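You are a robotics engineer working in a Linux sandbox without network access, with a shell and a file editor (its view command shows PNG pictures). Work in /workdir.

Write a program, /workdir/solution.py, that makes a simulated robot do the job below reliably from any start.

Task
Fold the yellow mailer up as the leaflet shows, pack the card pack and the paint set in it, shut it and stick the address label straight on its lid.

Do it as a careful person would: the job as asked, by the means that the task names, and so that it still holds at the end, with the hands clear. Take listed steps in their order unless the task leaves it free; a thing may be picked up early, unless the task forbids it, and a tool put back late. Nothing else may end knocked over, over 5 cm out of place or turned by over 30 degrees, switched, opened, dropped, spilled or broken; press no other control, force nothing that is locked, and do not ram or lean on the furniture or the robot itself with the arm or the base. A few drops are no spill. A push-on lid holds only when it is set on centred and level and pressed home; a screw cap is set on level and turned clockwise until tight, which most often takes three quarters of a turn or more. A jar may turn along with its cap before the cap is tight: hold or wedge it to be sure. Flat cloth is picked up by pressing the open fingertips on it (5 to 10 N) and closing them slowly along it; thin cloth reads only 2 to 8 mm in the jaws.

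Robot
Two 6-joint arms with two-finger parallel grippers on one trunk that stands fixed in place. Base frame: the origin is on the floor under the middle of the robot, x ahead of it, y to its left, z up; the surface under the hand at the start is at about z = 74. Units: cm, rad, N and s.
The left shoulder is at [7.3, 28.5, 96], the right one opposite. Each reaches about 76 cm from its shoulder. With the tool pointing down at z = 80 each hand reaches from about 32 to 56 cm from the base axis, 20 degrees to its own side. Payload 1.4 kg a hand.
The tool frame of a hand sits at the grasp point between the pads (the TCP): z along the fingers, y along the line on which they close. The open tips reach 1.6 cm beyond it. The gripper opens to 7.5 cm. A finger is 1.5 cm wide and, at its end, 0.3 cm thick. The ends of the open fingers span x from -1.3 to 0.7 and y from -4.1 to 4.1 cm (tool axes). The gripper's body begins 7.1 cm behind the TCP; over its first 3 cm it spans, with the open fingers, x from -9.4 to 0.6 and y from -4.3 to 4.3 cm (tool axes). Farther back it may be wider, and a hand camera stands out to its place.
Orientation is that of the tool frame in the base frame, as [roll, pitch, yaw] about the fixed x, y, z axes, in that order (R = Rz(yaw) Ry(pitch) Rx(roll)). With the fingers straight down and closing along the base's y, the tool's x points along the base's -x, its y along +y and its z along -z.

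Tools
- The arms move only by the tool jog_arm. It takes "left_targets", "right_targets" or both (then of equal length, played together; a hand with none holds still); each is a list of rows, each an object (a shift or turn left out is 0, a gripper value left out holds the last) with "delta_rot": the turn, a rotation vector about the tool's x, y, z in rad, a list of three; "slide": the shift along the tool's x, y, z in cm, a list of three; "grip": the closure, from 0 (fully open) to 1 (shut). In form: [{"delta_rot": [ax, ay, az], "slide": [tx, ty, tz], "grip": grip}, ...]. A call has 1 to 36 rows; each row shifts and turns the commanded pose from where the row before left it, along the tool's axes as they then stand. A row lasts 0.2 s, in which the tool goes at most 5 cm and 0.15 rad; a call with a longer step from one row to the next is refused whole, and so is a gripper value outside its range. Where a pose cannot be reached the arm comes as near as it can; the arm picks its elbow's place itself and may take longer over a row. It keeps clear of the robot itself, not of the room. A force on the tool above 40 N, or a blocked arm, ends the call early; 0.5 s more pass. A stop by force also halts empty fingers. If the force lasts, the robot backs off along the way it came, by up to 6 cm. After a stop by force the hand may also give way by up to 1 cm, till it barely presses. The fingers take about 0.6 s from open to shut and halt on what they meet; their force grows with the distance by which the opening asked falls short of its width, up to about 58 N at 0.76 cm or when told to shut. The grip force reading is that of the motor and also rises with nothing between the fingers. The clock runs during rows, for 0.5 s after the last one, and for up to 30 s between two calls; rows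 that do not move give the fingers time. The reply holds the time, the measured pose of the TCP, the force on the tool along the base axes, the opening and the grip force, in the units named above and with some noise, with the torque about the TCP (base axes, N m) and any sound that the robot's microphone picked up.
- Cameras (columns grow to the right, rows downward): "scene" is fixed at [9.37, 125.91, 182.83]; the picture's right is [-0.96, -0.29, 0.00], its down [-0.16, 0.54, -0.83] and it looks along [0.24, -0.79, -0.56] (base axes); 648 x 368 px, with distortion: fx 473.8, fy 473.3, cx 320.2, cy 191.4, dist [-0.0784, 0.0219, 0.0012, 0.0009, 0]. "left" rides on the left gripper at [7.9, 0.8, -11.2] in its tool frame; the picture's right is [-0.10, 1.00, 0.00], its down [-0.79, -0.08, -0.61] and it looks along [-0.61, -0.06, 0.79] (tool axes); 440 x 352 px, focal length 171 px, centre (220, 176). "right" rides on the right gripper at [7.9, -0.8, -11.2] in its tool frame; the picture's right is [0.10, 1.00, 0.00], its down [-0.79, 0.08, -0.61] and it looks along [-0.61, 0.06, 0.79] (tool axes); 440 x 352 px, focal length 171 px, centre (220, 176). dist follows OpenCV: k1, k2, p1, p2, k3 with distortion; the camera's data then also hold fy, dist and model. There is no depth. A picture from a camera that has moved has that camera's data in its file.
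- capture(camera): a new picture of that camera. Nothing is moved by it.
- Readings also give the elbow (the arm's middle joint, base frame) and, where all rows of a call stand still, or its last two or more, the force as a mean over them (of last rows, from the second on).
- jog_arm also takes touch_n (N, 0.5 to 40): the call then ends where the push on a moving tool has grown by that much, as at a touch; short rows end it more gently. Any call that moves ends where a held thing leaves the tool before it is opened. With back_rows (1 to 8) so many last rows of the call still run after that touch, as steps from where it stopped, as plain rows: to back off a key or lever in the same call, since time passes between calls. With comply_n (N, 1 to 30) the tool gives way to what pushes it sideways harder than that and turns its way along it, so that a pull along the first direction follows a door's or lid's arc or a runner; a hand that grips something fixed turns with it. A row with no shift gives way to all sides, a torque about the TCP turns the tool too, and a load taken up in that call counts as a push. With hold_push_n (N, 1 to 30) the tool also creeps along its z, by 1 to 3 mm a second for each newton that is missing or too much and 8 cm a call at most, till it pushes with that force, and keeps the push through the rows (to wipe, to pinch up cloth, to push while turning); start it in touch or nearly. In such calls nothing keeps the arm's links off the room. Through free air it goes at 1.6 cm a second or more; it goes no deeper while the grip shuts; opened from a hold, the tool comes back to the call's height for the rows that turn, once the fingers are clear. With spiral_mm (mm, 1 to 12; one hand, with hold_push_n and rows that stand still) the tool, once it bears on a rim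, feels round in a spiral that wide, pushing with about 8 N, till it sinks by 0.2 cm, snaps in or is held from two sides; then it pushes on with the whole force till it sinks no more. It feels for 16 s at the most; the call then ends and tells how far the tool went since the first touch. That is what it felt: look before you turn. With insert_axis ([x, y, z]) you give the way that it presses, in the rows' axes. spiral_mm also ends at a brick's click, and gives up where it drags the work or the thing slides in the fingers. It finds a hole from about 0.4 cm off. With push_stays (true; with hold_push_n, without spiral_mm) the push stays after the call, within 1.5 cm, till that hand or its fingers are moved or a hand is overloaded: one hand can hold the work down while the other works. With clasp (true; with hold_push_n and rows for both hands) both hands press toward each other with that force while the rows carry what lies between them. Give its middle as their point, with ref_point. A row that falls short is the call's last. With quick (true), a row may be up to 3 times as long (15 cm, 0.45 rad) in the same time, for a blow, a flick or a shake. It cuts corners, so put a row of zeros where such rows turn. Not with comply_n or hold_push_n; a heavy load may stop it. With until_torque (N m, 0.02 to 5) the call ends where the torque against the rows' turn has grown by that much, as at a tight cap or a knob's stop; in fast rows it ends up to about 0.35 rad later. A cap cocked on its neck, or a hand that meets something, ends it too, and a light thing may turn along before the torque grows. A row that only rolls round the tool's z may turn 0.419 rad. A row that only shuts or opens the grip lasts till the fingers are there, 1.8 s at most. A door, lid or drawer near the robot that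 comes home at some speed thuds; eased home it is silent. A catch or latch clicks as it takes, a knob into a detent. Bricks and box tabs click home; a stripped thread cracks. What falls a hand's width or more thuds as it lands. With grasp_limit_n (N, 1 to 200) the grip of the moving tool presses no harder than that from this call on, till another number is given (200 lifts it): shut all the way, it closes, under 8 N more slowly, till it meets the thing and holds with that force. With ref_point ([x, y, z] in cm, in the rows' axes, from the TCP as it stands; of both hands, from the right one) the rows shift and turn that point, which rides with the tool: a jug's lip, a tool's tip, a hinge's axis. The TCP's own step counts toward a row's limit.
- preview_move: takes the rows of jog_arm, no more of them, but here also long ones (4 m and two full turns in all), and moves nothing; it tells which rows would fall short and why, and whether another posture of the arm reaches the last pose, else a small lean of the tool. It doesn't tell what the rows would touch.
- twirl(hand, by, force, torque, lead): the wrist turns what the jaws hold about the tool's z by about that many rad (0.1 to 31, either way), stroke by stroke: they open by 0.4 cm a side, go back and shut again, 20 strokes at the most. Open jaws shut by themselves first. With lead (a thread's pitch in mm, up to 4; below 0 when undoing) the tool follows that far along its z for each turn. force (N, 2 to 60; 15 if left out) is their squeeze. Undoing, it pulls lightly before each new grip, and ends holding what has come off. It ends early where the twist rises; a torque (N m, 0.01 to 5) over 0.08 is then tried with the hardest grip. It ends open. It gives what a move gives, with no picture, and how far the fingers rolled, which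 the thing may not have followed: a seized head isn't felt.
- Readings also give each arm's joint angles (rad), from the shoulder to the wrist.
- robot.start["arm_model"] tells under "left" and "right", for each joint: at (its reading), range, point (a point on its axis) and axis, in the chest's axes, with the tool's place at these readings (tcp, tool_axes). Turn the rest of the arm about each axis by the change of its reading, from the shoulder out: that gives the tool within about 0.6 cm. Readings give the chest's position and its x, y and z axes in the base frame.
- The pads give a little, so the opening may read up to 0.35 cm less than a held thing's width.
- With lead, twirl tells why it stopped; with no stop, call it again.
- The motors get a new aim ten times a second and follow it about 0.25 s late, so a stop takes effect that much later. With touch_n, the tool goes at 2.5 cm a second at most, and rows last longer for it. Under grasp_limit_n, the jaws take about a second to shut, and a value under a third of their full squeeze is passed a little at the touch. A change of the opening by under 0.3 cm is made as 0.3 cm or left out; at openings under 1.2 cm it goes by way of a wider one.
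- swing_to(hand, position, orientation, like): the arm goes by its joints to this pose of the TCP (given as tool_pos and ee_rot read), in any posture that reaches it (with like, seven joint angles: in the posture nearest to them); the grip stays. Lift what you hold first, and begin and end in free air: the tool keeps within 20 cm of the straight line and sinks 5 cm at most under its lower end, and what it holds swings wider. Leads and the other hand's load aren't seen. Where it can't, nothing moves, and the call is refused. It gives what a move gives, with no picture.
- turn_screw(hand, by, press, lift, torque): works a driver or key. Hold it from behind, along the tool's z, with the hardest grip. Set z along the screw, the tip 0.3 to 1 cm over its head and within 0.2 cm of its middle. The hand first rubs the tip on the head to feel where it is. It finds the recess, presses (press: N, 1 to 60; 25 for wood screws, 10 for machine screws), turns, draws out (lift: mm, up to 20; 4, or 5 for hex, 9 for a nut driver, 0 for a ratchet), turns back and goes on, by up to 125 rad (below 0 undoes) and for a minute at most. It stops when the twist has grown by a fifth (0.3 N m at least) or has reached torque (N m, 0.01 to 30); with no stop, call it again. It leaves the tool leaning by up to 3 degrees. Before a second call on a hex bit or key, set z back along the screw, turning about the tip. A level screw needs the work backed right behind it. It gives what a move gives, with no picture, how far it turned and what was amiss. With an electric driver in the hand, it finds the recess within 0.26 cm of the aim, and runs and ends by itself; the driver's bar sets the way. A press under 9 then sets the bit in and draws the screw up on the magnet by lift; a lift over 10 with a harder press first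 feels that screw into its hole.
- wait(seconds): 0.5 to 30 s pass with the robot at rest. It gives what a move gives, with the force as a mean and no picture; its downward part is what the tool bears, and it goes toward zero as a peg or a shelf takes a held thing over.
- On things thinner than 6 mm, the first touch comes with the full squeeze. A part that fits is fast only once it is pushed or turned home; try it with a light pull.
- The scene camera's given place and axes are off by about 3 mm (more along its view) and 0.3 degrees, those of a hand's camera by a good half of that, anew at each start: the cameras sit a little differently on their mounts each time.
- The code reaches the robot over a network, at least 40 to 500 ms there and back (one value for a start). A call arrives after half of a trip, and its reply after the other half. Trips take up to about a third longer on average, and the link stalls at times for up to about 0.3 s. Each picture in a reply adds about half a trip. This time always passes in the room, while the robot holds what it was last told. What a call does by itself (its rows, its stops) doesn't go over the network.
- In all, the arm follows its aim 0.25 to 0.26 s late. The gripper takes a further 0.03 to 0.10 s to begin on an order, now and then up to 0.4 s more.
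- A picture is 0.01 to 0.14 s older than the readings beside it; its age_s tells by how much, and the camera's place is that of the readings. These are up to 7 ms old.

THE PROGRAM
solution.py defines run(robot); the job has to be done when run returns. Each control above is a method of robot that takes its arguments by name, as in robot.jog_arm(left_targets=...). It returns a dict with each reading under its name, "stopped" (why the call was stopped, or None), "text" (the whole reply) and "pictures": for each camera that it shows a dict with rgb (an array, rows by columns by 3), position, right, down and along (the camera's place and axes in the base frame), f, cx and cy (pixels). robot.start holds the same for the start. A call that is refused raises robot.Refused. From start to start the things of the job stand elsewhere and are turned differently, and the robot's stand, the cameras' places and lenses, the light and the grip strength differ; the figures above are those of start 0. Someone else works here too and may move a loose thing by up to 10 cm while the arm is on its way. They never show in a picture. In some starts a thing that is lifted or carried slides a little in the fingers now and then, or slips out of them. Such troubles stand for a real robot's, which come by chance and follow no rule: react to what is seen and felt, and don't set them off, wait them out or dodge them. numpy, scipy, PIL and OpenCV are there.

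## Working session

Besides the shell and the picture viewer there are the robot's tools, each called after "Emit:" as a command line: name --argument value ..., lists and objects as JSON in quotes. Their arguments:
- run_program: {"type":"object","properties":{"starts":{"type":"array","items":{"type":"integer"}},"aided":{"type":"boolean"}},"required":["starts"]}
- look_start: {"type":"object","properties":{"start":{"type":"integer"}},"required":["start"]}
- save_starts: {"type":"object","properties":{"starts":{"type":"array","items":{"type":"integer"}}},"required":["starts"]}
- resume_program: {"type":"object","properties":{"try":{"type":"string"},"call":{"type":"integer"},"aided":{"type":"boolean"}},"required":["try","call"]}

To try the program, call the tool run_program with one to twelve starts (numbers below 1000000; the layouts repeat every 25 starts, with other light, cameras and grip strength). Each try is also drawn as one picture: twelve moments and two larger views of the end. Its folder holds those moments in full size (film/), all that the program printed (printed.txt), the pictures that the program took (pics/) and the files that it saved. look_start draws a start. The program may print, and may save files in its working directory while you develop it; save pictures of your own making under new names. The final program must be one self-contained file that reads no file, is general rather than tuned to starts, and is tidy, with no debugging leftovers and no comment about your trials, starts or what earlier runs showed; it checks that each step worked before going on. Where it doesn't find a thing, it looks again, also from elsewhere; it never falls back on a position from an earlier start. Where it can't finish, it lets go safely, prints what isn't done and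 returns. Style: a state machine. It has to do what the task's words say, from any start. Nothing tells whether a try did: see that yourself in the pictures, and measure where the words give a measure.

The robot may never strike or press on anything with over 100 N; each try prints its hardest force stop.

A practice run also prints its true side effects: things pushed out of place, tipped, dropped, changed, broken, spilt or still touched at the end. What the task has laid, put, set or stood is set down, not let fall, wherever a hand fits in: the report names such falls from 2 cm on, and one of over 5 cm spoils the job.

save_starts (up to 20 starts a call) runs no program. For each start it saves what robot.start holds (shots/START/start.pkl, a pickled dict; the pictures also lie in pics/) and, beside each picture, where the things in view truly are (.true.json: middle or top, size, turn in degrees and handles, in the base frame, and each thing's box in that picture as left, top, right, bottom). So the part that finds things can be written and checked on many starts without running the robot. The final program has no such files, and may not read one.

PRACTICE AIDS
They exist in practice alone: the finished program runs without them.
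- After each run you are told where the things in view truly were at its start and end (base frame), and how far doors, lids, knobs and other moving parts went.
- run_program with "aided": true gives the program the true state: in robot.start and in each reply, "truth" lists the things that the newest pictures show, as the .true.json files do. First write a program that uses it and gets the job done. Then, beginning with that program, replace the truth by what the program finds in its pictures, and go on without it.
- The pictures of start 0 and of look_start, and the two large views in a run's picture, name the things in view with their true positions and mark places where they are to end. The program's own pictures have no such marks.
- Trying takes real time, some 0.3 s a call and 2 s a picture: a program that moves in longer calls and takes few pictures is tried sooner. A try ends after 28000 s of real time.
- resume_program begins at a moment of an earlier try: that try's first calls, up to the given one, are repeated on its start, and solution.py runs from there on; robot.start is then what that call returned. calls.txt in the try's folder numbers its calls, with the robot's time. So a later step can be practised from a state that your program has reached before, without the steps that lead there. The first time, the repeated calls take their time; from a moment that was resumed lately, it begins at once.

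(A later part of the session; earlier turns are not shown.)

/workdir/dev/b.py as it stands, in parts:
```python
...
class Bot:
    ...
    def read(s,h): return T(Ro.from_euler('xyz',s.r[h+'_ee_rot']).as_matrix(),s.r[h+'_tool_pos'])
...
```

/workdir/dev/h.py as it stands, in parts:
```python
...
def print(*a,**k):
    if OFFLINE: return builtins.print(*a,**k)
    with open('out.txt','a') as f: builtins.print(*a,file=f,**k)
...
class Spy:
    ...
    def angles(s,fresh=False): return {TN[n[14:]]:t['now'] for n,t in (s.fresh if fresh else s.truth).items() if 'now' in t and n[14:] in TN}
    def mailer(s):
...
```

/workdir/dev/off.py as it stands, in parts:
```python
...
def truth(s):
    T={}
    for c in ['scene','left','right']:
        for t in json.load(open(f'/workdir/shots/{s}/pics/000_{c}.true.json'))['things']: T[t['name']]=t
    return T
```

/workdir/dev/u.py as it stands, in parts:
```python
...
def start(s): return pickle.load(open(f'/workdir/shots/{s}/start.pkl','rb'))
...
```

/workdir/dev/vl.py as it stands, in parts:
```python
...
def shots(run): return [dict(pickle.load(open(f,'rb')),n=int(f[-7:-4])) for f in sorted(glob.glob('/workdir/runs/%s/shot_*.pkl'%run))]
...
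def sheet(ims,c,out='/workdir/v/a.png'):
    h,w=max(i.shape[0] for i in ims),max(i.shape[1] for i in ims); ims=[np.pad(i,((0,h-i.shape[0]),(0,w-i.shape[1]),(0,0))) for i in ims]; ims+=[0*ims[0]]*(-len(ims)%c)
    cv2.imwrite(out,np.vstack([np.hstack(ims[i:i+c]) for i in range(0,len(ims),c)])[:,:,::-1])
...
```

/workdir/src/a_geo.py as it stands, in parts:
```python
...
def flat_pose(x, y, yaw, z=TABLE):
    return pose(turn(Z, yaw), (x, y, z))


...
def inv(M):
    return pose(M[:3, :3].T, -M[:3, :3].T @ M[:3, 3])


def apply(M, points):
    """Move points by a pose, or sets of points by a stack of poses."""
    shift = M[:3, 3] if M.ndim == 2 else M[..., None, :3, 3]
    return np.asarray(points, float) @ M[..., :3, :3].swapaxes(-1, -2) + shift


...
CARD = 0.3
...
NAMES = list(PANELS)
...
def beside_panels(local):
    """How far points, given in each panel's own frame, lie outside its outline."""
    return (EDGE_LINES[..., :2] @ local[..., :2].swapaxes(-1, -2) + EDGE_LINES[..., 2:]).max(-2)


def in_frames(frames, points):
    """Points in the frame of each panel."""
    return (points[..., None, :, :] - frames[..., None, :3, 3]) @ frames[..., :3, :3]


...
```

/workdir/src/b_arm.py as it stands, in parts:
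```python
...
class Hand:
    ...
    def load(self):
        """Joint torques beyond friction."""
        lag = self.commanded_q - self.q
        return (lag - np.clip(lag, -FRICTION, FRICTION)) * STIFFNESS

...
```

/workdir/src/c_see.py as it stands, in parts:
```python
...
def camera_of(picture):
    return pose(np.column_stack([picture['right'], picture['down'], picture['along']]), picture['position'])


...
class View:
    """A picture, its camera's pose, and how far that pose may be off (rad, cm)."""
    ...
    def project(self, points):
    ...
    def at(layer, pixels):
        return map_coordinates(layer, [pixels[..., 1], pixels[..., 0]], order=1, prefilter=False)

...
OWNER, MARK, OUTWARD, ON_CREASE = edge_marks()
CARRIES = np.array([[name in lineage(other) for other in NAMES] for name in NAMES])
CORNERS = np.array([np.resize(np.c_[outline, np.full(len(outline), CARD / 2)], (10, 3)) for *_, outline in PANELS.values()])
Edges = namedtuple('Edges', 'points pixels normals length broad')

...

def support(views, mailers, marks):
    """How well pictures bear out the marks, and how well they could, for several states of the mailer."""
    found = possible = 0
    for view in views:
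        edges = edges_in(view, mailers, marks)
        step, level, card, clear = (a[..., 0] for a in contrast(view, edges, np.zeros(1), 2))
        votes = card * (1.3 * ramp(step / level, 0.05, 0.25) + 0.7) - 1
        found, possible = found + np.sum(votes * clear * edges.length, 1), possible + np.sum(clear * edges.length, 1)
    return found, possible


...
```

```bash
cd /workdir; cat dev/h.py dev/hj.py dev/mk dev/o dev/off.py dev/offrun.py dev/vl.py dev/t3.py dev/x8.py dev/lg
```

```text
# ======================= dev harness
import builtins, os, pickle, sys, types
np.set_printoptions(precision=2, suppress=True, linewidth=170)
CAL={1: [-0.00926, -0.00993, 0.01169, -0.03934, -0.02908, 0.07549, -0.00068, 0.00033, -0.00071, 0.08975, 0.12275, -0.22972, 0.0025, -0.01045, 0.00102, -0.48844, 0.34111, 0.36686, 0.0, 0.00123, -0.00084, 0.00912, 0.01441, 0.0054], -1: [-0.00312, -0.00151, 0.01235, 0.01452, -0.00227, -0.01853, -0.00055, -0.00209, -0.00033, 0.10462, 0.05762, 0.2576, -0.00373, -0.02199, 0.00616, 0.95048, 0.142, 0.32079, 0.0, 0.00088, -0.00039, 0.00841, 0.0115, 0.00685]}
OFFLINE='/runs/' not in os.getcwd()
START=0 if OFFLINE else int(os.getcwd().split('start')[-1]); VAR=START//25
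def print(*a,**k):
    if OFFLINE: return builtins.print(*a,**k)
    with open('out.txt','a') as f: builtins.print(*a,file=f,**k)
TN={'front wall':'front','back wall':'back','lid':'lid','tuck flap':'tuck'}
for _s,_w in((1,'right'),(-1,'left')):
    for _a,_b in(('front ear','front ear'),('back ear','back ear'),('lid wing','wing'),('outer wall','outer'),('wall top','rim'),('inner wall','inner')): TN[_w+' '+_a]=(_b,_s)
def short(n): return n[:2] if isinstance(n,str) else 'LR'[n[1]>0]+''.join(w[0] for w in n[0].split())
def show_angles(A): return ' '.join('%s=%.0f'%(short(n),v) for n,v in A.items() if abs(v)>1.4)
class Spy:
    "counts calls, keeps the newest truth, logs"
    def __init__(s,robot,n=0):
        s.robot=robot; s.n=n; s.start=robot.start; s.Refused=robot.Refused; s.truth={}; s.job=None; s.fresh={}; s.time=0; s.note(robot.start)
    def note(s,r):
        s.last=r; s.time=r.get('time',s.time); s.fresh={t['name']:t for t in r.get('truth',[])}; s.truth.update(s.fresh)
    def __getattr__(s,name):
        f=getattr(s.robot,name)
        def g(**k):
            r=f(**k); s.n+=1; s.note(r)
            for l in r['text'].split('\n'):
                if any(w in l for w in ('lick','sound','thud','heard')): print('  SOUND #%d'%s.n,l[:150],[k for k in r if 'sound' in k or 'hear' in k])
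            return r
        return g
    def angles(s,fresh=False): return {TN[n[14:]]:t['now'] for n,t in (s.fresh if fresh else s.truth).items() if 'now' in t and n[14:] in TN}
    def mailer(s):
        t=s.truth['yellow mailer']; m=Mailer(flat_pose(*t['centre'][:2],t['yaw']),s.angles())
        P=[(TN[n[14:]],u['centre']) for n,u in s.fresh.items() if 'now' in u]
        if len(P)>3 and t['tilt']<2:
            c=lambda n:np.r_[(PANELS[n][3].min(0)+PANELS[n][3].max(0))/2,.15]
            L=np.array([apply(inv(m.place)@m.frames[NAMES.index(n)],c(n)) for n,_ in P])[:,:2]; W=np.array([p for _,p in P])[:,:2]
            L=L-L.mean(0); W=W-W.mean(0); yaw=np.degrees(np.arctan2((L[:,0]*W[:,1]-L[:,1]*W[:,0]).sum(),(L*W).sum()))
            m=m.but({'place':flat_pose(*t['centre'][:2],t['yaw']+np.clip(wrap(yaw-t['yaw']),-.5,.5))})
        return m
_play=Arms.play
VERBOSE=True; OBS=True
def _logged(self,paths,**o):
    stop=_play(self,paths,**o); sp=self.robot; r=sp.last
    if VERBOSE or stop:
        B=self.mailer.place if self.mailer else np.eye(4); out='#%d %.0fs'%(sp.n,sp.time)
        for h in paths:
            M=h.pose; W=paths[h][-1].pose
            out+=' %s %s miss %s %.1f° F %s o%.2f'%(h.name[0],apply(inv(B)@M,(0,0,TIP)).round(1),(B[:3,:3].T@(apply(M,(0,0,TIP))-apply(W,(0,0,TIP)))).round(2),np.degrees(distance(M,W)[1]),(B[:3,:3].T@r[h.name+'_wrist_force']).round(),h.opening)
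            d=distance(h.commanded,h.read)
            if d[0]>3: out+=' lag%.1f/%.2f'%d
        extra=[l for l in r['text'].split('\n') if not l.startswith(('left','right','chest','time','truth','stopped')) or 'short' in l]
        A=sp.angles(True); old=getattr(self,'_shown',{}); ch={n:v for n,v in A.items() if abs(v-old.get(n,0))>1.5}; self._shown={**old,**ch}
        out+=' '+' '.join('%s=%.0f'%(short(n),v) for n,v in ch.items())
        t=sp.fresh.get('yellow mailer')
        if t:
            D=inv(B)@flat_pose(*t['centre'][:2],t['yaw'],t['centre'][2]-.15)
            if np.linalg.norm(D[:3,3])>.25 or abs(yaw_of(D))>1.1 or t['tilt']>1: out+=' |box %.1f %.1f %.1f %.0f° t%.0f'%(*D[:3,3],yaw_of(D),t['tilt'])
        print(' '.join(out.split()).replace(' miss ',' m').replace('. ',' ').replace('.]',']').replace('[ ','['),(stop or '')[:75])
    return stop
Arms.play=_logged
def _register():
    m=types.ModuleType('sol'); sys.modules['sol']=m
    for k,v in list(globals().items()):
        if isinstance(v,type) and v.__module__ in(__name__,'sol'): v.__module__='sol'; setattr(m,k,v)
def checkpoint(job,tag=''):
    if OFFLINE: return
    _register(); sp=job.robot; job.robot=None; pickle.dump((job,sp.truth),open('ck_%d.pkl'%sp.n,'wb')); job.robot=sp
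    print('== CK %d %s t=%.0f'%(sp.n,tag,sp.time),show_angles(sp.angles()))
def restore(robot,run,n):
    _register(); job,tr=pickle.load(open('/workdir/runs/%s/ck_%d.pkl'%(run,n),'rb')); job.robot=Spy(robot,n); job.robot.truth={**tr,**job.robot.truth}; return job
def next_variant():
    "successive runs take successive entries of dev/queue"
    q=open('/workdir/dev/queue').read().split(); open('/workdir/dev/queue','w').write(' '.join(q[1:])); print('VARIANT',q[0]); return q[0]

_jaws=Arms.jaws
def _lj(self,hand,o,**k):
    _jaws(self,hand,o,**k); sp=self.robot; r=sp.last
    if OFFLINE: return
    A=sp.angles(True); old=getattr(self,'_shown',{}); ch={n:v for n,v in A.items() if abs(v-old.get(n,0))>1.5}; self._shown={**old,**ch}
    s_=-hand.side; o_,m_,i_=(A.get((n,s_),np.nan) for n in('outer','rim','inner')); tab=' tab %.2f %.2f '%(9.32+6.12*cosd(o_)+.67*cosd(o_+m_)+6.19*cosd(o_+m_+i_),.15+6.12*sind(o_)+.67*sind(o_+m_)+6.19*sind(o_+m_+i_)-.15*abs(cosd(o_+m_+i_)))
    print(tab+'#%d jaws %.2f>%.2f grip %.0f Fz %.0f'%(sp.n,o,hand.opening,r[hand.name+'_finger_force'],r[hand.name+'_wrist_force'][2]),' '.join('%s=%.0f'%(short(n),v) for n,v in ch.items()),(r['stopped'] or '')[:70])
Arms.jaws=_lj

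class Job(Labeller):
    def look(self,hand=None,*a,**k):
        sp=self.robot
        if OFFLINE: return
        cam=hand.name if hand else 'scene'
        if cam!='scene' and BOTH: sp.capture(camera='scene')
        r=sp.capture(camera=cam)
        self.mailer=sp.mailer(); self.goods=goods_of(sp.truth)
        save_shot(self,cam,r)
def goods_of(T): return {n:flat_pose(*T[n]['centre'][:2],T[n]['yaw'],T[n]['centre'][2]-.9) for n in GOODS}
def save_shot(job,cam,r):
    sp=job.robot
    pickle.dump(dict(cam=cam,pic=r['pictures'][cam],truth=dict(sp.truth),fresh=list(sp.fresh),hands={s:(h.q,h.opening,h.load,h.read) for s,h in job.hands.items()}),open('shot_%03d.pkl'%sp.n,'wb'))
def fresh_job(robot):
    job=Job(Spy(robot)); sp=job.robot
    for s,h in job.hands.items(): h.errors=np.array(CAL[s]); h.rebase()
    if OFFLINE: sp.truth.update(TRUTH)
    job.mailer=sp.mailer(); T=sp.truth; job.goods=goods_of(T)
    L=flat_pose(*T['address label']['centre'][:2],T['address label']['yaw'])
    job.obstacles['feeder']=block(L@pose(None,(0,2.6,0)),(12,14.4,7.5))
    a,b=T['card pack'],T['paint set']
    job.obstacles['goods']=block(flat_pose(*((vec(*a['centre'])+b['centre'])/2)[:2],a['yaw']-3.5),(13,21,2.9))
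    return job
def run(robot):
    try: main(robot)
    except Trouble as e: print('TROUBLE',e)

_choose=Folder.choose
QUIET=False; BOTH=True
def eases(self,w,touching,partner):
    P=np.array([k[0] for k in w.keys]); o=self.other(w.hand); p=o.balls() if partner is None and o.busy else partner
    return np.minimum(w.hand.room(P),self.clearance(w.hand,P,np.array([k[1] for k in w.keys]),np.array([k[2].frames for k in w.keys]),touching,p)),p
def _ch(self,ways,touching,what,partner=None):
    if QUIET: return _choose(self,ways,touching,what,partner)
    try: w=_choose(self,ways,touching,what,partner)
    except Trouble:
        w=max(ways,key=lambda w:eases(self,w,touching,partner)[0].min()); e,p=eases(self,w,touching,partner); j=int(np.argmin(e)); print('  best',e.round(1),w.hand.name,desc(w.settings),why(self,w.hand,*w.keys[j],touching,p)); raise
    e,p=eases(self,w,touching,partner); j=int(np.argmin(e))
    print(' >',what,w.hand.name,desc(w.settings),'cost %.1f'%w.cost,'k%d'%j,why(self,w.hand,*w.keys[j],touching,p)); return w
def why(self,hand,M,o,m,touching,partner):
    q,mg=inverse(hand.side,M); q=q-hand.errors[:6]; r=np.minimum(q-LIMITS[:,0],LIMITS[:,1]-q); out=[(20*(r.min()-.06),'j%d'%(r.argmin()+1)),(2*mg-1.2,'reach')]
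    C=arm_balls(hand.side,M,o); F=FINGERS
    for n,ob in self.obstacles.items():
        g=outside(ob,C)-RADII
        if n in touching: g[:F]=99
        out.append((g.min(),'%s/%s'%(n,ball(g.argmin()))))
    g=panel_gaps(m.frames,C)-RADII; g[np.array([n in touching for n in NAMES])|('table' in touching)&(m.frames[:,2,2]>.995),:F]=99; a,b=np.unravel_index(g.argmin(),g.shape); out.append((g.min(),'%s/%s'%(short(NAMES[a]),ball(b))))
    if partner is not None: out.append(((cdist(C,partner.reshape(-1,3))-RADII[:,None]-np.resize(RADII,partner.size//3)).min()-1,'other'))
    return ' '.join('%s:%.1f'%(n,v) for v,n in sorted(out)[:2])
def ball(i):
    F=2*len(FINGER)
    return 'finger%d'%(i%len(FINGER)) if i<F else 'body' if i<F+10 else 'cam' if i<F+14 else 'link%d'%(i-F-14)
def desc(s):
    if isinstance(s,np.ndarray) and s.shape==(4,4) and abs(s[2,2])>.5: return 'xy %.1f %.1f yaw %.0f tilt %.0f'%(s[0,3],s[1,3],yaw_of(s),np.degrees(np.arccos(abs(s[2,2]))))
    if isinstance(s,np.ndarray) and s.shape==(4,4): return 'at %.1f %.1f slant %.0f f%d'%(s[0,3],s[1,3],np.degrees(np.arctan2(-s[0,2],-s[1,2])),np.sign(np.cross(Z,s[:3,2])@s[:3,0]))
    if isinstance(s,np.ndarray) and s.shape==(3,3): return 'yaw %.0f tilt %.0f'%(yaw_of(s),np.degrees(np.arccos(abs(s[2,2]))))
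    if isinstance(s,float): return '%.3g'%s
    if isinstance(s,dict): return ' '.join('%s=%.0f'%(short(n),v) for n,v in s.items() if n!='place')
    if isinstance(s,(tuple,list)): return '('+', '.join(desc(x) for x in s)+')'
    return str(s)
Folder.choose=_ch
#!/bin/bash
cd /workdir; cat src/a_geo.py src/b_arm.py src/d_fold.py src/e_pack.py src/f_label.py dev/h.py dev/hj.py "$@" > solution.py; python3 -c "import ast;ast.parse(open('solution.py').read())"
#!/bin/bash
cd /workdir/dev; python3 offrun.py src/a_geo.py src/b_arm.py src/d_fold.py src/e_pack.py src/f_label.py dev/h.py dev/hj.py dev/$1 2>&1 | grep -v '^#' | cut -c1-260
import sys,os,pickle,json
os.environ['OPENBLAS_NUM_THREADS']='1'
def load(*files):
    g={'__name__':'solmod'}; exec(compile(''.join(open('/workdir/'+f).read() for f in files),'sol','exec'),g); return g
class Refused(Exception): pass
class Fake:
    Refused=Refused
    def __init__(s,g,st=1):
        s.g=g; s.start={k:v for k,v in pickle.load(open(f'/workdir/shots/{st}/start.pkl','rb')).items()}; s.r=dict(s.start); s.r['stopped']=None; s.r['text']=''; s.r.pop('truth',None); [d.update({h+k:[0,0,0] for h in('left','right') for k in('_wrist_force','_ft_torque')}) for d in(s.r,s.start)]
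    def jog_arm(s,**k):
        g=s.g; Ro=g['Rotation']; r=s.r=dict(s.r); n=0
        for h in('left','right'):
            M=g['pose'](Ro.from_euler('xyz',r[h+'_ee_rot']).as_matrix(),r[h+'_tool_pos'])
            for row in k.get(h+'_targets',[]):
                M=M@g['twist'](row.get('delta_rot',[0]*3)+row.get('slide',[0]*3)); s.m=5.3 if k.get('grasp_limit_n')==30 else getattr(s,'m',.3) if row['grip']>.3 else .3; r[h+'_opening']=max(s.m,7.5*(1-row['grip'])); n=max(n,len(k[h+'_targets']))
            r[h+'_ee_rot']=Ro.from_matrix(M[:3,:3]).as_euler('xyz'); r[h+'_tool_pos']=M[:3,3]
        r['time']+=.2*n+.8; return r
    def wait(s,seconds): s.r['time']+=seconds; return s.r
def truth(s):
    T={}
    for c in ['scene','left','right']:
        for t in json.load(open(f'/workdir/shots/{s}/pics/000_{c}.true.json'))['things']: T[t['name']]=t
    return T
from off import *
import time
g=load(*sys.argv[1:]); st=int(os.environ.get('ST',1)); g['TRUTH']=truth(st); g['VAR']=int(os.environ.get('VAR',0)); t=time.time(); g['run'](Fake(g,st)); print('cpu',time.time()-t)
import glob,time
from off import *
g=load('src/a_geo.py','src/b_arm.py','src/c_see.py','src/d_fold.py','src/e_pack.py','src/f_label.py','dev/h.py'); globals().update({k:v for k,v in g.items() if not k.startswith('__')})
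def shots(run): return [dict(pickle.load(open(f,'rb')),n=int(f[-7:-4])) for f in sorted(glob.glob('/workdir/runs/%s/shot_*.pkl'%run))]
def true_mailer(d):
    sp=Spy.__new__(Spy); sp.truth=d['truth']; sp.fresh={n:d['truth'][n] for n in d['fresh']}; return sp.mailer()
def draw(view,mailer,s=2,col=(255,0,0),im=None):
    if im is None: im=cv2.resize(view.picture['rgb'],None,fx=s,fy=s,interpolation=cv2.INTER_CUBIC)
    e=edges_in(view,[mailer],slice(None))
    for p in e.pixels[0][e.length[0]>0]:
        if abs(p).max()<2000: cv2.circle(im,tuple(((p+.5)*s*8-4).round().astype(int).tolist()),6,col,-1,cv2.LINE_AA,3)
    return im
def sheet(ims,c,out='/workdir/v/a.png'):
    h,w=max(i.shape[0] for i in ims),max(i.shape[1] for i in ims); ims=[np.pad(i,((0,h-i.shape[0]),(0,w-i.shape[1]),(0,0))) for i in ims]; ims+=[0*ims[0]]*(-len(ims)%c)
    cv2.imwrite(out,np.vstack([np.hstack(ims[i:i+c]) for i in range(0,len(ims),c)])[:,:,::-1])
def mount_of(start,side): h=Hand(side,start); return inv(h.read)@camera_of(start['pictures'][h.name])
def hand_view(d,start,errors):
    side=1 if d['cam']=='left' else -1; m=mount_of(start,side); q=inverse(side,camera_of(d['pic'])@inv(m))[0]; e=errors[side]
    return View(d['pic'],true_pose(side,q,e)@twist(e[6:12])@m),side,q
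from vl import *
S=pickle.load(open('/workdir/runs/068_start1/start.pkl','rb')); P,E=pickle.load(open('cal68.pkl','rb'))[1]; G=P@inv(true_mailer(shots('068_start1')[0]).place)
rng=np.random.default_rng(int(os.environ.get('SEED',0))); ims=[]; errs=[]; t0=time.time(); N=0
D=[(r,d) for r,k in (('036',1),('041',1),('060',1),('063',1),('064',1),('067',4)) for d in shots(r+'_start1')[::k] if d['cam']!='scene']
for r,d in D:
    side=1 if d['cam']=='left' else -1; q,o,load,_=d['hands'][side]; T=true_mailer(d); T=T.but({'place':G@T.place})
    v=View(d['pic'],camera_pose(side,q,E[side],mount_of(S,side),load if np.abs(load).max()>.3 else 0),(.003,.07))
    sp=np.array([.1 if n=='base' or n[0]=='rim' else 10 if abs(T.angles[n])>4 else 3 for n in NAMES])
    if T.angles['rim',1]>60: sp[[NAMES.index(n) for n in ('front','back',('outer',1),('inner',1),('front ear',1),('back ear',1))]]=1.5
    if T.angles['rim',-1]>60: sp[[NAMES.index(n) for n in (('outer',-1),('inner',-1),('front ear',-1),('back ear',-1))]]=1.5
    m0=Mailer(T.place@flat_pose(*rng.normal(0,.7,2),rng.normal(0,2),0),{n:T.angles[n]+rng.normal(0,.8*s)*(s>3.5) for n,s in zip(NAMES,sp)})
    m,fit=track([v],m0,sp); Dp=inv(T.place)@m.place; N+=1
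    e=edges_in(v,[T],slice(None)); L=e.length[0]*v.at(v.clear,e.pixels[0]); fresh=[TN[n[14:]] for n in d['fresh'] if n[14:] in TN]
    bad=' '.join('%s%s %.0f>%.0f(%.0f)'%(short(n),'' if n in fresh else '?',m0.angles[n],m.angles[n],T.angles[n]) for i,n in enumerate(NAMES) if abs(m.angles[n]-T.angles[n])>5 and L[OWNER==i].sum()>40)
    errs.append([*Dp[:2,3],yaw_of(Dp)]); flag=np.abs(Dp[:2,3]).max()>.35 or abs(yaw_of(Dp))>1.5 or bad or fit<.35
    if flag:
        print(r,d['n'],'fit %.2f'%fit,Dp[:2,3].round(1),round(yaw_of(Dp),1),bad); im=draw(v,m,1.3,(255,0,0),draw(v,T,1.3,(0,80,255)))[::-1,::-1][110:].copy(); cv2.putText(im,'%s:%d'%(r,d['n']),(3,14),0,.5,(255,255,255)); ims.append(im)
print(N,'looks',(time.time()-t0)/N,'median',np.median(errs,0),np.median(np.abs(errs),0)); sheet(ims[:15],3)
OUTL=np.vstack([p[3] for p in PANELS.values()]); OUTL=np.c_[OUTL,0*OUTL[:,0]]
def camera_of(p): return pose(np.column_stack([p['right'],p['down'],p['along']]),p['position'])
def viewpoints(job,hand,count,height,used):
    r=job.random.uniform; side=hand.side; mount=inv(Hand(side,job.robot.start).read)@camera_of(job.robot.start['pictures'][hand.name])
    P=np.array([tip_at(aim(vec(r(-.1,1),r(-.9,.4)*side,-1),turn(Z,r(-100,100))@-X),(r(30,52),r(-6,20)*side,TABLE+height+r(0,4))) for _ in range(600)])
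    L=apply(np.linalg.inv(P@mount),apply(job.mailer.place,OUTL)); u,v=L[...,0]/L[...,2],L[...,1]/L[...,2]
    seen=((L[...,2]>3)&(abs(u)<1.2)&(abs(v)<.95)&((v<0)|(abs(u)>.7))).mean(1)
    ok=(hand.room(P)>2)&(job.clearance(hand,P,0,job.mailer.frames,partner=job.other(hand).balls())>3.5); ok&=seen>=min(.5,np.quantile(seen[ok],.5))
    P=P[ok]; Q=inverse(side,P)[0]*(1.5,1.5,1.5,1,1,.7); out=[]
    for k in range(count):
        i=np.argmax(cdist(Q,used).min(1)) if used else np.argmax(seen[ok]); used.append(Q[i]); out.append(P[i])
    return out
def main(robot):
    job=fresh_job(robot); L,R=job.hands[1],job.hands[-1]
    for h in (L,R): h.errors=USUAL_ERRORS.copy(); h.rebase()
    def snap(cam):
        if not OFFLINE: save_shot(job,cam,job.robot.capture(camera=cam))
    if not OFFLINE: pickle.dump(robot.start,open('start.pkl','wb'))
    for h in (L,R): job.park(h)
    snap('scene')
    for h in (L,R):
        snap(h.name); used=[]
        for n,z in ((3,14),(8,5)):
            for M in viewpoints(job,h,n,z,used): job.travel(h,M,0); snap(h.name)
        for x,y in ((40,38),(46,30)):
            job.travel(h,pose(aim(vec(.1,0,-1),-X),(x,y*h.side,96)),0); snap(h.name)
        job.park(h)
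    snap('scene')
#!/bin/bash
# lg run [from-pattern]
sed -n "/${2:-.}/,\$p" /workdir/runs/$1/out.txt | grep -v '^#.* o[0-9.]* $' | grep -v '^== CK.*XX' | cut -c1-150
```

```bash
cd /workdir/dev; cat > t4.py <<'E'
from vl import *
ims=[]
for st in (1,25,28,37,40,42):
    S=shots('068_start%d'%st)
    for i in (1,13,15,27): ims.append(S[i]['pic']['rgb'][::-1,::-1])
sheet(ims,4)
print([ (d['cam']) for d in S])
print(list(S[0]['truth']))
E
python3 t4.py
```

```text
['scene', 'left', 'left', 'left', 'left', 'left', 'left', 'left', 'left', 'left', 'left', 'left', 'left', 'left', 'left', 'right', 'right', 'right', 'right', 'right', 'right', 'right', 'right', 'right', 'right', 'right', 'right', 'right', 'right', 'scene']
['yellow mailer', 'card pack', 'yellow mailer inside', 'paint set', 'address label', 'yellow mailer left outer wall', 'yellow mailer left front ear', 'yellow mailer left wall top', 'yellow mailer left inner wall', 'yellow mailer front wall', 'yellow mailer left back ear', 'yellow mailer back wall', 'yellow mailer right front ear', 'yellow mailer left lid wing', 'yellow mailer right outer wall', 'yellow mailer right wall top', 'label feeder', 'yellow mailer right inner wall', 'small goods board']
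```

View /workdir/v/a.png

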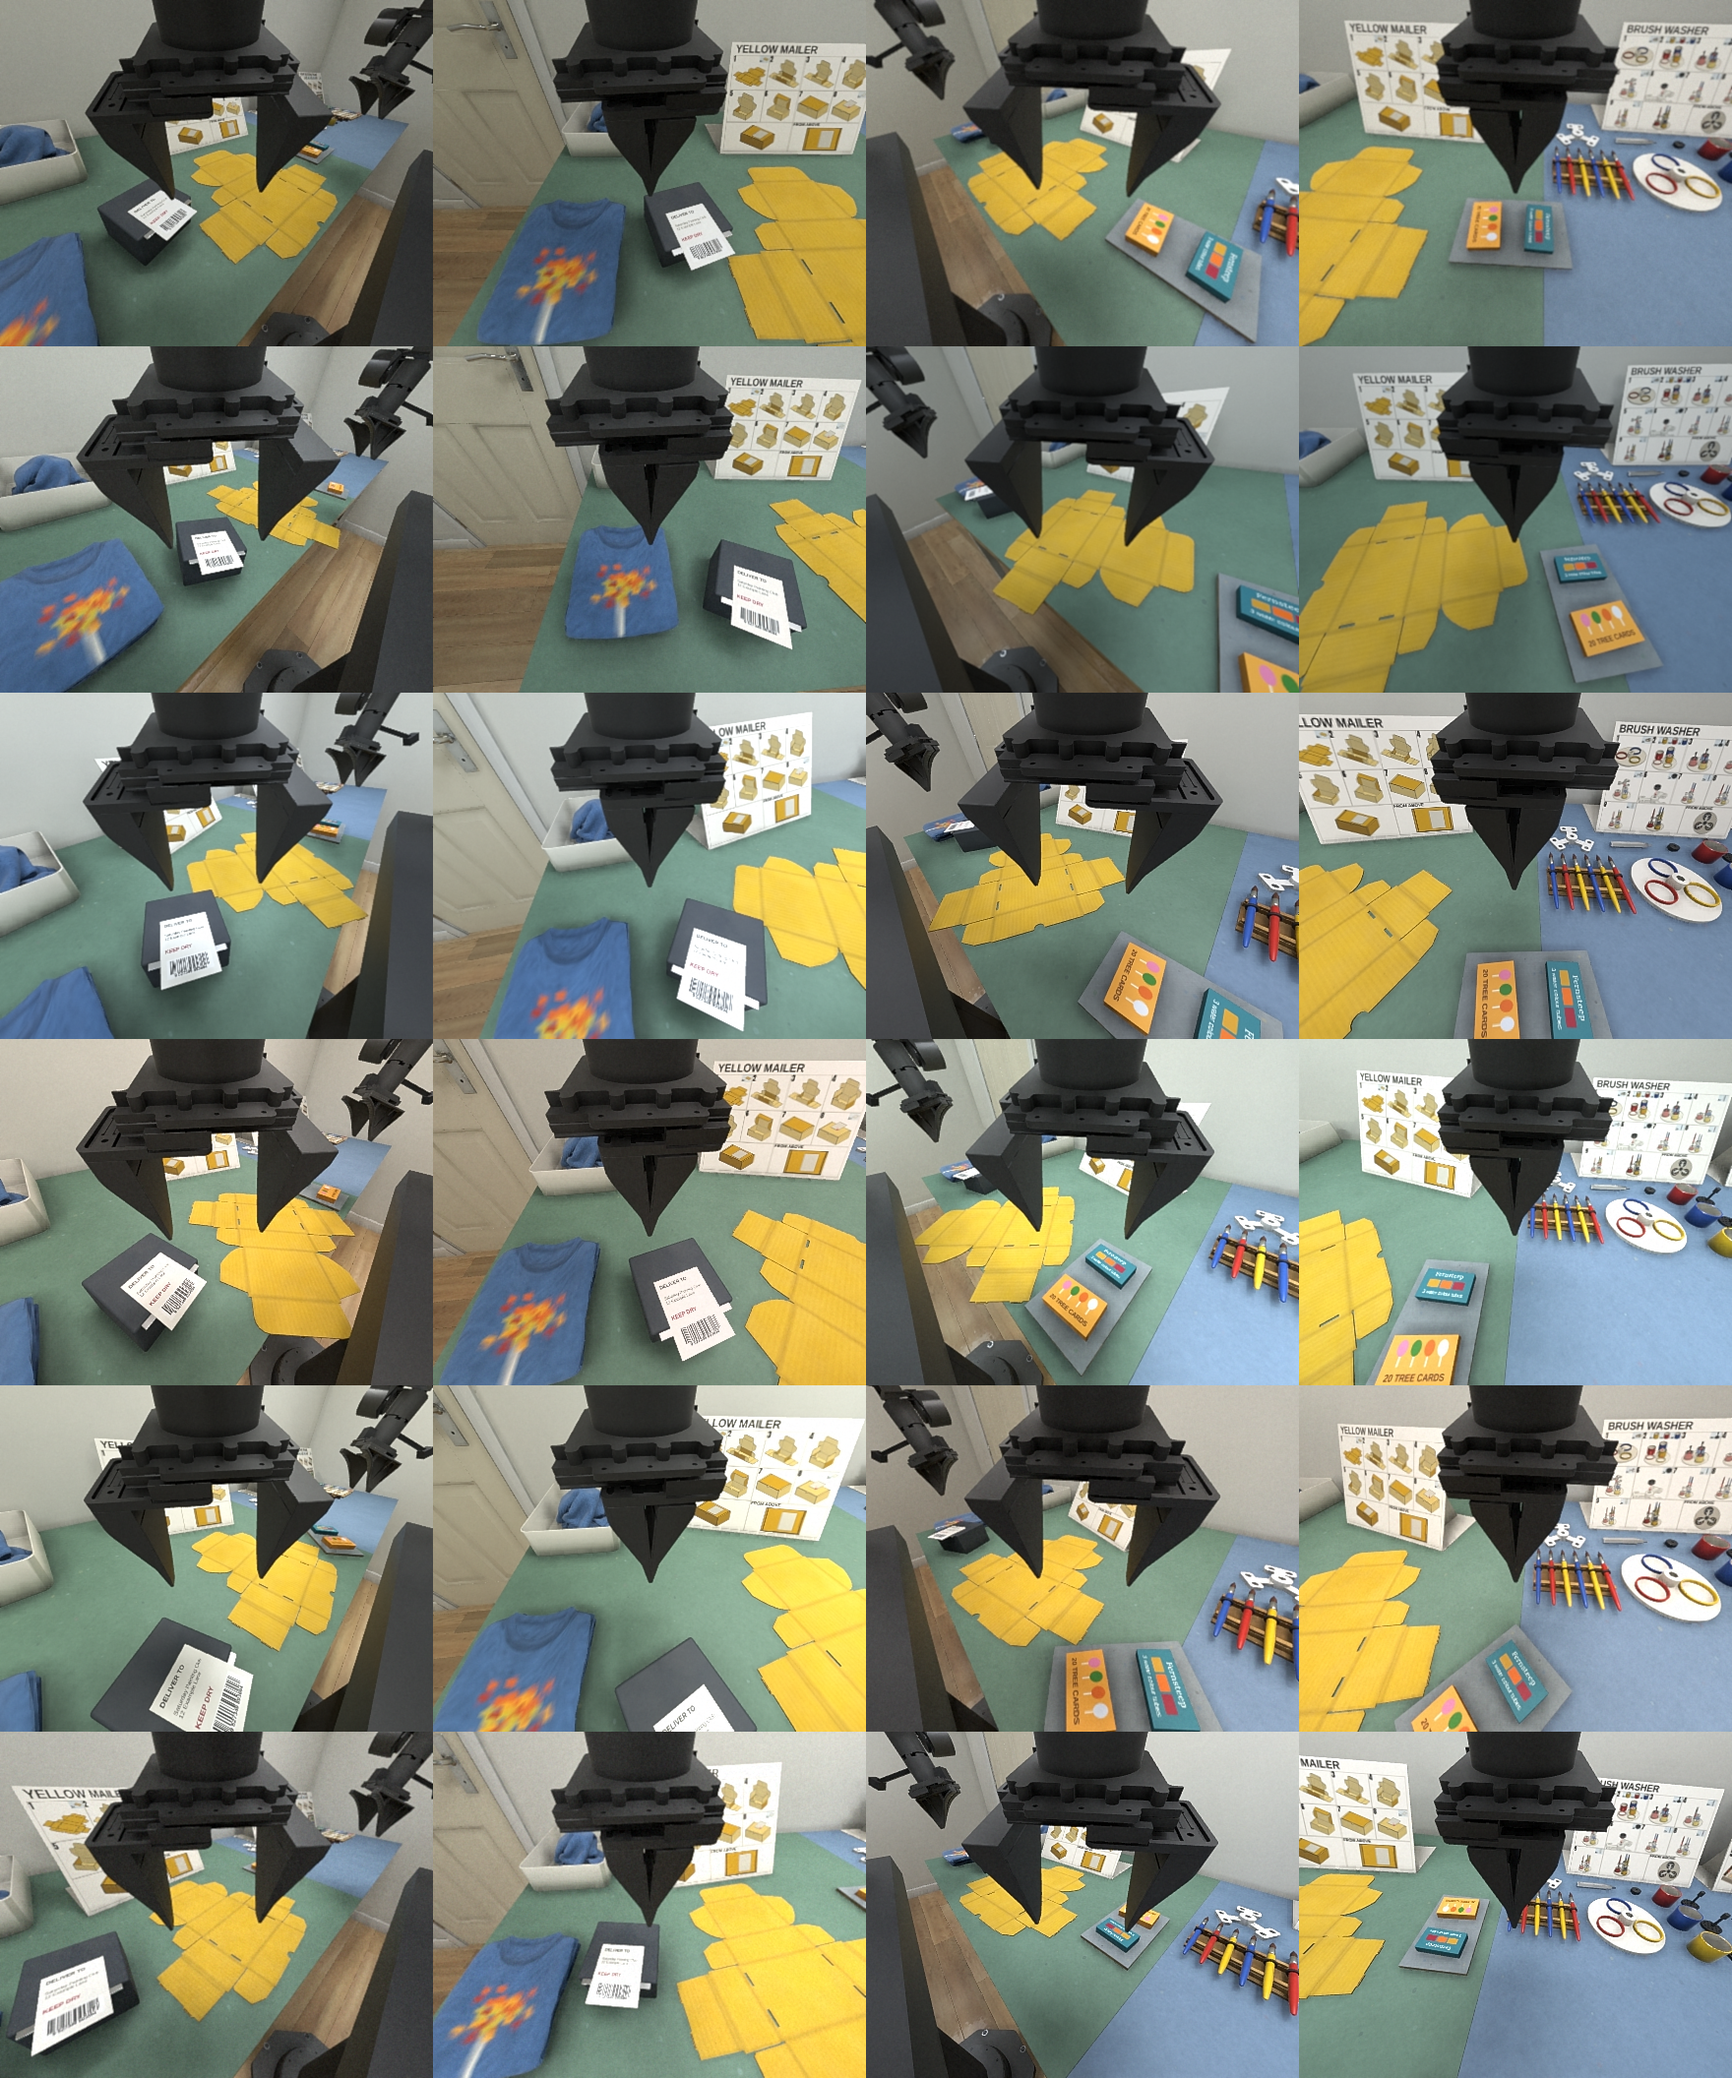

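```bash
cd /workdir/dev; cat > t4.py <<'E'
from vl import *
CALS=pickle.load(open('cal68.pkl','rb'))
def stats(v,M,size,z):
    P=apply(M,[(x*size[0]/2,y*size[1]/2,z) for x in np.linspace(-.85,.85,15) for y in np.linspace(-.85,.85,15)]); px=v.project(P)
    ok=(px>0).all(1)&(px<v.card.shape[::-1]).all(1)&(v.at(v.clear,px)>.5)
    if ok.sum()<60: return None
    c=np.array([v.at(v.rgb[...,k],px[ok]) for k in range(3)]).T; h=cv2.cvtColor((c/255).astype(np.float32)[None],cv2.COLOR_RGB2HSV)[0]
    return np.median(h,0)*(1,100,255)
for st in range(25):
    S=pickle.load(open(f'/workdir/shots/{st}/start.pkl','rb')); T=truth(st); out='%2d'%st
    for cam in ('scene','left','right'):
        v=View(S['pictures'][cam],camera_of(S['pictures'][cam])); out+=' |'+cam[0]
        for n,size in (('card pack',(9,5.6)),('paint set',(8.8,5)),('yellow mailer',(18,11)),('address label',(7,9))):
            t=T[n]; s=stats(v,flat_pose(*t['centre'][:2],t['yaw'],t['centre'][2]),size,.9*(n[0] in 'cp'))
            if s is not None and (cam=='scene' or n[0]!='a') and s[1]>(45 if n[0]!='a' else -1): out+=' %s %d,%d,%d'%(n[0],*s)
    print(out)
E
python3 t4.py
```

```text
 0 |s y 47,67,231 a 200,3,242 |l y 49,62,219 |r c 39,55,237 y 45,69,232
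 1 |s c 40,48,234 y 45,71,218 a 97,0,246 |l y 44,72,197 |r c 36,59,231 y 44,71,198
 2 |s c 37,57,230 y 46,68,223 a 181,1,236 |l c 41,51,244 y 51,59,253 |r c 41,51,252 p 193,46,177 y 47,65,247
 3 |s c 33,66,238 y 44,68,253 |l y 50,58,254 |r c 35,58,209 y 46,68,215
 4 |s c 39,51,240 y 44,71,233 a 43,0,248 |l y 43,71,253 |r c 46,52,247 y 45,71,241
 5 |s c 34,66,224 y 43,73,207 a 46,4,220 |l c 36,61,156 y 45,71,216 |r y 43,72,217
 6 |s c 38,54,232 y 44,71,209 a 37,3,232 |l y 46,69,213 |r y 44,71,205
 7 |s c 34,56,167 y 44,70,151 a 232,1,174 |l c 42,56,161 y 45,67,253 |r c 37,57,181 y 45,68,162
 8 |s y 47,67,224 a 204,2,242 |l c 37,62,145 y 48,67,220 |r c 43,51,252 y 48,65,254
 9 |s c 35,59,189 y 45,70,193 a 166,1,232 |l y 43,72,199 |r c 34,56,220 y 44,71,206
10 |s c 35,62,203 y 45,71,192 a 131,1,212 |l y 45,70,203 |r c 33,58,213 y 42,74,187
11 |s c 36,60,233 y 44,71,216 |l c 37,57,135 y 46,69,223 |r c 37,47,237 y 43,71,230
12 |s c 34,66,226 y 44,70,229 a 28,2,247 |l c 36,66,191 p 191,49,117 y 46,69,206 |r c 36,57,215 y 47,67,213
13 |s c 36,62,192 y 44,72,195 a 62,2,218 |l y 40,74,219 |r c 35,57,241 y 43,72,212
14 |s c 37,52,243 y 46,68,223 a 205,2,237 |l c 46,45,244 y 50,60,243 |r y 49,64,228
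15 |s c 35,46,210 y 43,72,240 a 43,6,246 |l c 35,65,209 y 44,72,206 |r c 36,61,227 y 46,70,214
16 |s c 36,50,246 y 45,69,240 a 217,0,242 |l y 53,62,253 |r c 37,58,236 p 192,45,151 y 45,69,220
17 |s c 40,53,246 y 45,70,224 a 138,1,223 |l y 46,69,240 |r y 46,66,240
18 |s c 37,57,210 y 46,72,199 a 98,3,221 |l y 46,69,253 |r c 35,65,237 y 43,73,213
19 |s c 35,61,230 y 45,70,179 |l c 39,57,168 p 194,49,135 y 46,69,206 |r c 36,53,226 y 45,70,183
20 |s c 39,53,240 y 44,70,246 a 47,0,251 |l y 50,63,254 |r y 52,61,223
21 |s c 34,59,213 y 44,70,194 a 39,1,220 |l c 36,65,209 y 45,70,187 |r c 35,65,236 y 43,71,206
22 |s c 36,55,244 y 45,70,221 a 156,1,244 |l y 46,68,251 |r c 48,54,252 y 46,70,254
23 |s c 36,63,198 y 46,72,164 a 142,2,229 |l y 45,73,179 |r c 40,55,249 y 46,71,189
24 |s y 44,72,229 a 52,2,244 |l y 47,70,216 |r c 38,58,241 y 44,72,222
```

```bash
cd /workdir; cp -r src dev/src_bak3; python3 - <<'E'
import re
s=open('src/c_see.py').read()
a=s.index("Edges = namedtuple"); b=s.index("def support(")
s=s[:a]+'''Edges = namedtuple('Edges', 'points pixels normals length alone')


def sight_lines(frames, eye, points):
    """For each panel and point: whether the line of sight meets the panel, and how far behind it the point is."""
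    eye, local = in_frames(frames, eye[None]), in_frames(frames, points)
    above, below = eye[..., 2] - CARD / 2, local[..., 2] - CARD / 2
    share = above / np.where(np.abs(above - below) < 1e-6, 1e-6, above - below)
    return (share > 0) & (beside_panels(eye + (local - eye) * share[..., None]) < 0.1), -below * np.sign(above)


def edges_in(view, mailers, marks):
    """How marks appear to a camera, for several states of the mailer.

    A hidden mark has no length; one that is `alone` has no card next to it in the picture."""
    frames, eye = np.array([mailer.frames for mailer in mailers]), view.camera[:3, 3]
    bends = np.array([[mailer.angles[name] for name in NAMES] + [90] for mailer in mailers])
    R, origin = frames[..., :3, :3][:, OWNER[marks]], frames[..., :3, 3][:, OWNER[marks]]
    points, outward = (np.einsum('hnij,nj->hni', R, v[marks]) for v in (MARK, OUTWARD))
    face = np.sign(np.sum((eye - origin) * R[..., 2], -1, keepdims=True) - CARD / 2)
    points, run = points + origin + face * R[..., 2] * CARD / 2, face * np.cross(R[..., 2], outward)
    pixels = view.project(points)
    along = view.project(points + 0.5 * run) - pixels
    length = np.linalg.norm(along, axis=-1) + 1e-6
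    met, behind = sight_lines(frames, eye, points)
    shown = (apply(inv(view.camera), points)[..., 2] > 2) & ~np.any(met & (behind > 0.2), 1)
    shown &= np.abs(bends[:, ON_CREASE[marks]]) > 35
    aside = np.cross(run, eye - points)
    alone = ~sight_lines(frames, eye, points + 0.5 * aside / np.linalg.norm(aside, axis=-1, keepdims=True))[0].any(1)
    return Edges(points, pixels, along[..., ::-1] * (-1, 1) / length[..., None], np.minimum(length, 6) * shown,
                 alone | ON_SLOT[marks])


def contrast(view, edges, offsets, reach):
    """Step in yellow across edges at offsets (px), its level, whether card lies as it should, and no robot."""
    def layer(values, by):
        return view.at(values, edges.pixels[..., None, :] + (offsets + by)[:, None] * edges.normals[..., None, :])

    inner, outer, within, beyond = (layer(view.yellow, -reach), layer(view.yellow, reach),
                                    layer(view.card, -2), layer(view.card, 2))
    card = np.where(edges.alone[..., None], within * (1 - AL * beyond), np.maximum(within, beyond) * (1 - AM + AM * np.minimum(within, beyond)))
    return np.abs(inner - outer), np.maximum(inner, outer) + 15, card, layer(view.clear, 0)


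AL, AM = 0.9, 0.5
'''+s[b:]
s=s.replace("CARRIES = np","ON_SLOT = (OWNER == 0) & (ON_CREASE < 0) & (np.abs(MARK[:, 1]) < 5)\nCARRIES = np",1)
open('src/c_see.py','w').write(s)
E
cd dev; sed -i "s/^rng=np/exec(os.environ.get('SET',''),g)\nrng=np/" t3.py; python3 t3.py | cut -c1-170
```

```text
036 40 fit 0.40 [ 0.  -0.6] -0.3 Ro 1>10(1)
036 54 fit 0.29 [-0.1  0.2] -0.4 
036 97 fit 0.30 [ 0.1 -0. ] -0.2 
036 108 fit 0.24 [0.2 0.1] -0.0 
036 111 fit 0.26 [-0.3  0.4] 0.3 
036 121 fit 0.17 [-0.1  1.1] 0.3 Ri 66>56(68) Lbe? 60>53(62)
036 125 fit 0.47 [-0.   0.3] -0.1 Rbe? 68>56(63)
036 149 fit 0.31 [0.1 0.6] -0.8 fr 48>43(59)
036 162 fit 0.10 [0. 1.] -0.5 Rbe? 55>54(63) Ri 72>59(67) Li 65>78(69)
036 169 fit 0.19 [-0.   0.1] 0.1 Li 73>77(69)
036 174 fit 0.18 [0.1 0.4] 0.0 
036 190 fit 0.25 [ 0.1 -0. ] -0.1 
036 198 fit 0.50 [0.1 0. ] -0.3 Rbe 85>100(89)
041 203 fit 0.23 [-0.   0.2] 0.6 Rfe 86>82(89)
041 207 fit 0.15 [-0.3  0.1] -0.8 Ro 0>5(0)
041 218 fit 0.27 [-0.1 -0.6] -0.8 fr 60>74(66) Ro 50>67(49) Ri 33>33(43) Lbe 73>68(62)
041 223 fit 0.29 [-0.1 -0.1] -0.3 
041 233 fit 0.44 [0.2 0.2] 0.1 Ri 36>35(43)
041 246 fit 0.30 [0.1 0. ] 0.2 ba? 25>23(28)
041 249 fit 0.32 [0.2 0.1] 0.4 Rfe 95>77(89)
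041 260 fit 0.30 [-0.2  0.1] 0.2 Rfe 83>82(89) Li 89>88(69)
041 263 fit 0.30 [ 0.5 -0.1] 0.3 Rfe 83>76(89) Rw? 0>-6(0) Ro 57>54(48) Ri 45>37(43)
041 279 fit 0.32 [-0.5  0.3] 0.1 Lbe 60>74(64)
041 297 fit 0.16 [ 0.5 -1.4] -2.0 fr? 78>67(83) ba? 87>85(92) tu? -0>-14(-0) Ri 132>157(132) Lbe 67>82(63)
041 300 fit 0.19 [ 0.2 -1.2] -2.7 fr? 76>66(83) ba? 99>84(92) Ri 132>148(129) Lbe 68>77(63)
041 303 fit 0.32 [0.1 0.2] 0.5 Ri 115>109(128) Lbe? 59>43(63)
041 308 fit 0.40 [-0.2  0.2] 0.5 Rbe? 92>104(91) Ri 118>110(126)
041 311 fit 0.35 [-0.   0.1] -0.3 Lo 0>12(0) Li 70>48(69)
060 323 fit -0.10 [-0.2  0.3] 0.5 
060 326 fit 0.31 [0.1 0.3] 0.3 Lbe? 56>43(60)
060 334 fit 0.32 [-0.1  0. ] -0.5 Lfe 85>99(94) Lo 0>11(0) Li 80>51(69)
060 339 fit 0.41 [-0.2  0.2] 0.2 Lfe 98>100(94)
060 342 fit 0.34 [-0.1  0.1] 0.5 
060 353 fit 0.31 [0.2 0.1] 0.0 Lfe? 74>87(94) Lbe? 97>99(94)
060 370 fit -0.05 [0.3 0.6] 0.0 Lbe 82>81(90)
063 427 fit 0.11 [-0.1  0.1] -0.6 
063 436 fit 0.31 [-0. -0.] -0.4 
063 439 fit 0.00 [-0.4 -0.4] -1.2 
063 450 fit 0.12 [0.1 0. ] 0.6 
063 459 fit 0.16 [0.1 0.1] 0.1 
063 467 fit 0.34 [-0.2  0. ] -1.1 
063 472 fit 0.33 [0.7 0.5] -0.3 li -1>-10(-1) Rw 109>96(91) Ro 90>96(90) Ri 94>100(94)
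063 477 fit 0.19 [-0.1  0.1] -0.5 
063 486 fit 0.30 [0.1 0.1] 0.1 
063 491 fit 0.43 [-0.2  0.5] 0.3 
063 504 fit 0.42 [0.1 0.1] 0.2 Rw 91>64(90)
063 507 fit 0.43 [ 0.3 -0.1] 0.1 Rw 90>84(90)
064 507 fit 0.43 [0.1 0.8] -0.9 fr 89>84(89) Rw 97>84(89)
064 527 fit 0.70 [ 0.3 -0.1] -0.1 li 73>80(91) Lw 92>85(95)
067 557 fit 0.57 [-0.3 -0. ] 0.1 tu 75>73(88) Lw 103>88(95)
067 571 fit 0.48 [-0.2  0. ] -0.1 tu 95>97(89) Lw 99>102(95)
067 583 fit 0.34 [-0.1  0.2] 0.8 tu 107>124(89) Rw 99>102(89) Lw 95>88(95)
77 looks 0.3523467175372235 median [-0.   0.1  0. ] [0.11 0.13 0.24]
```

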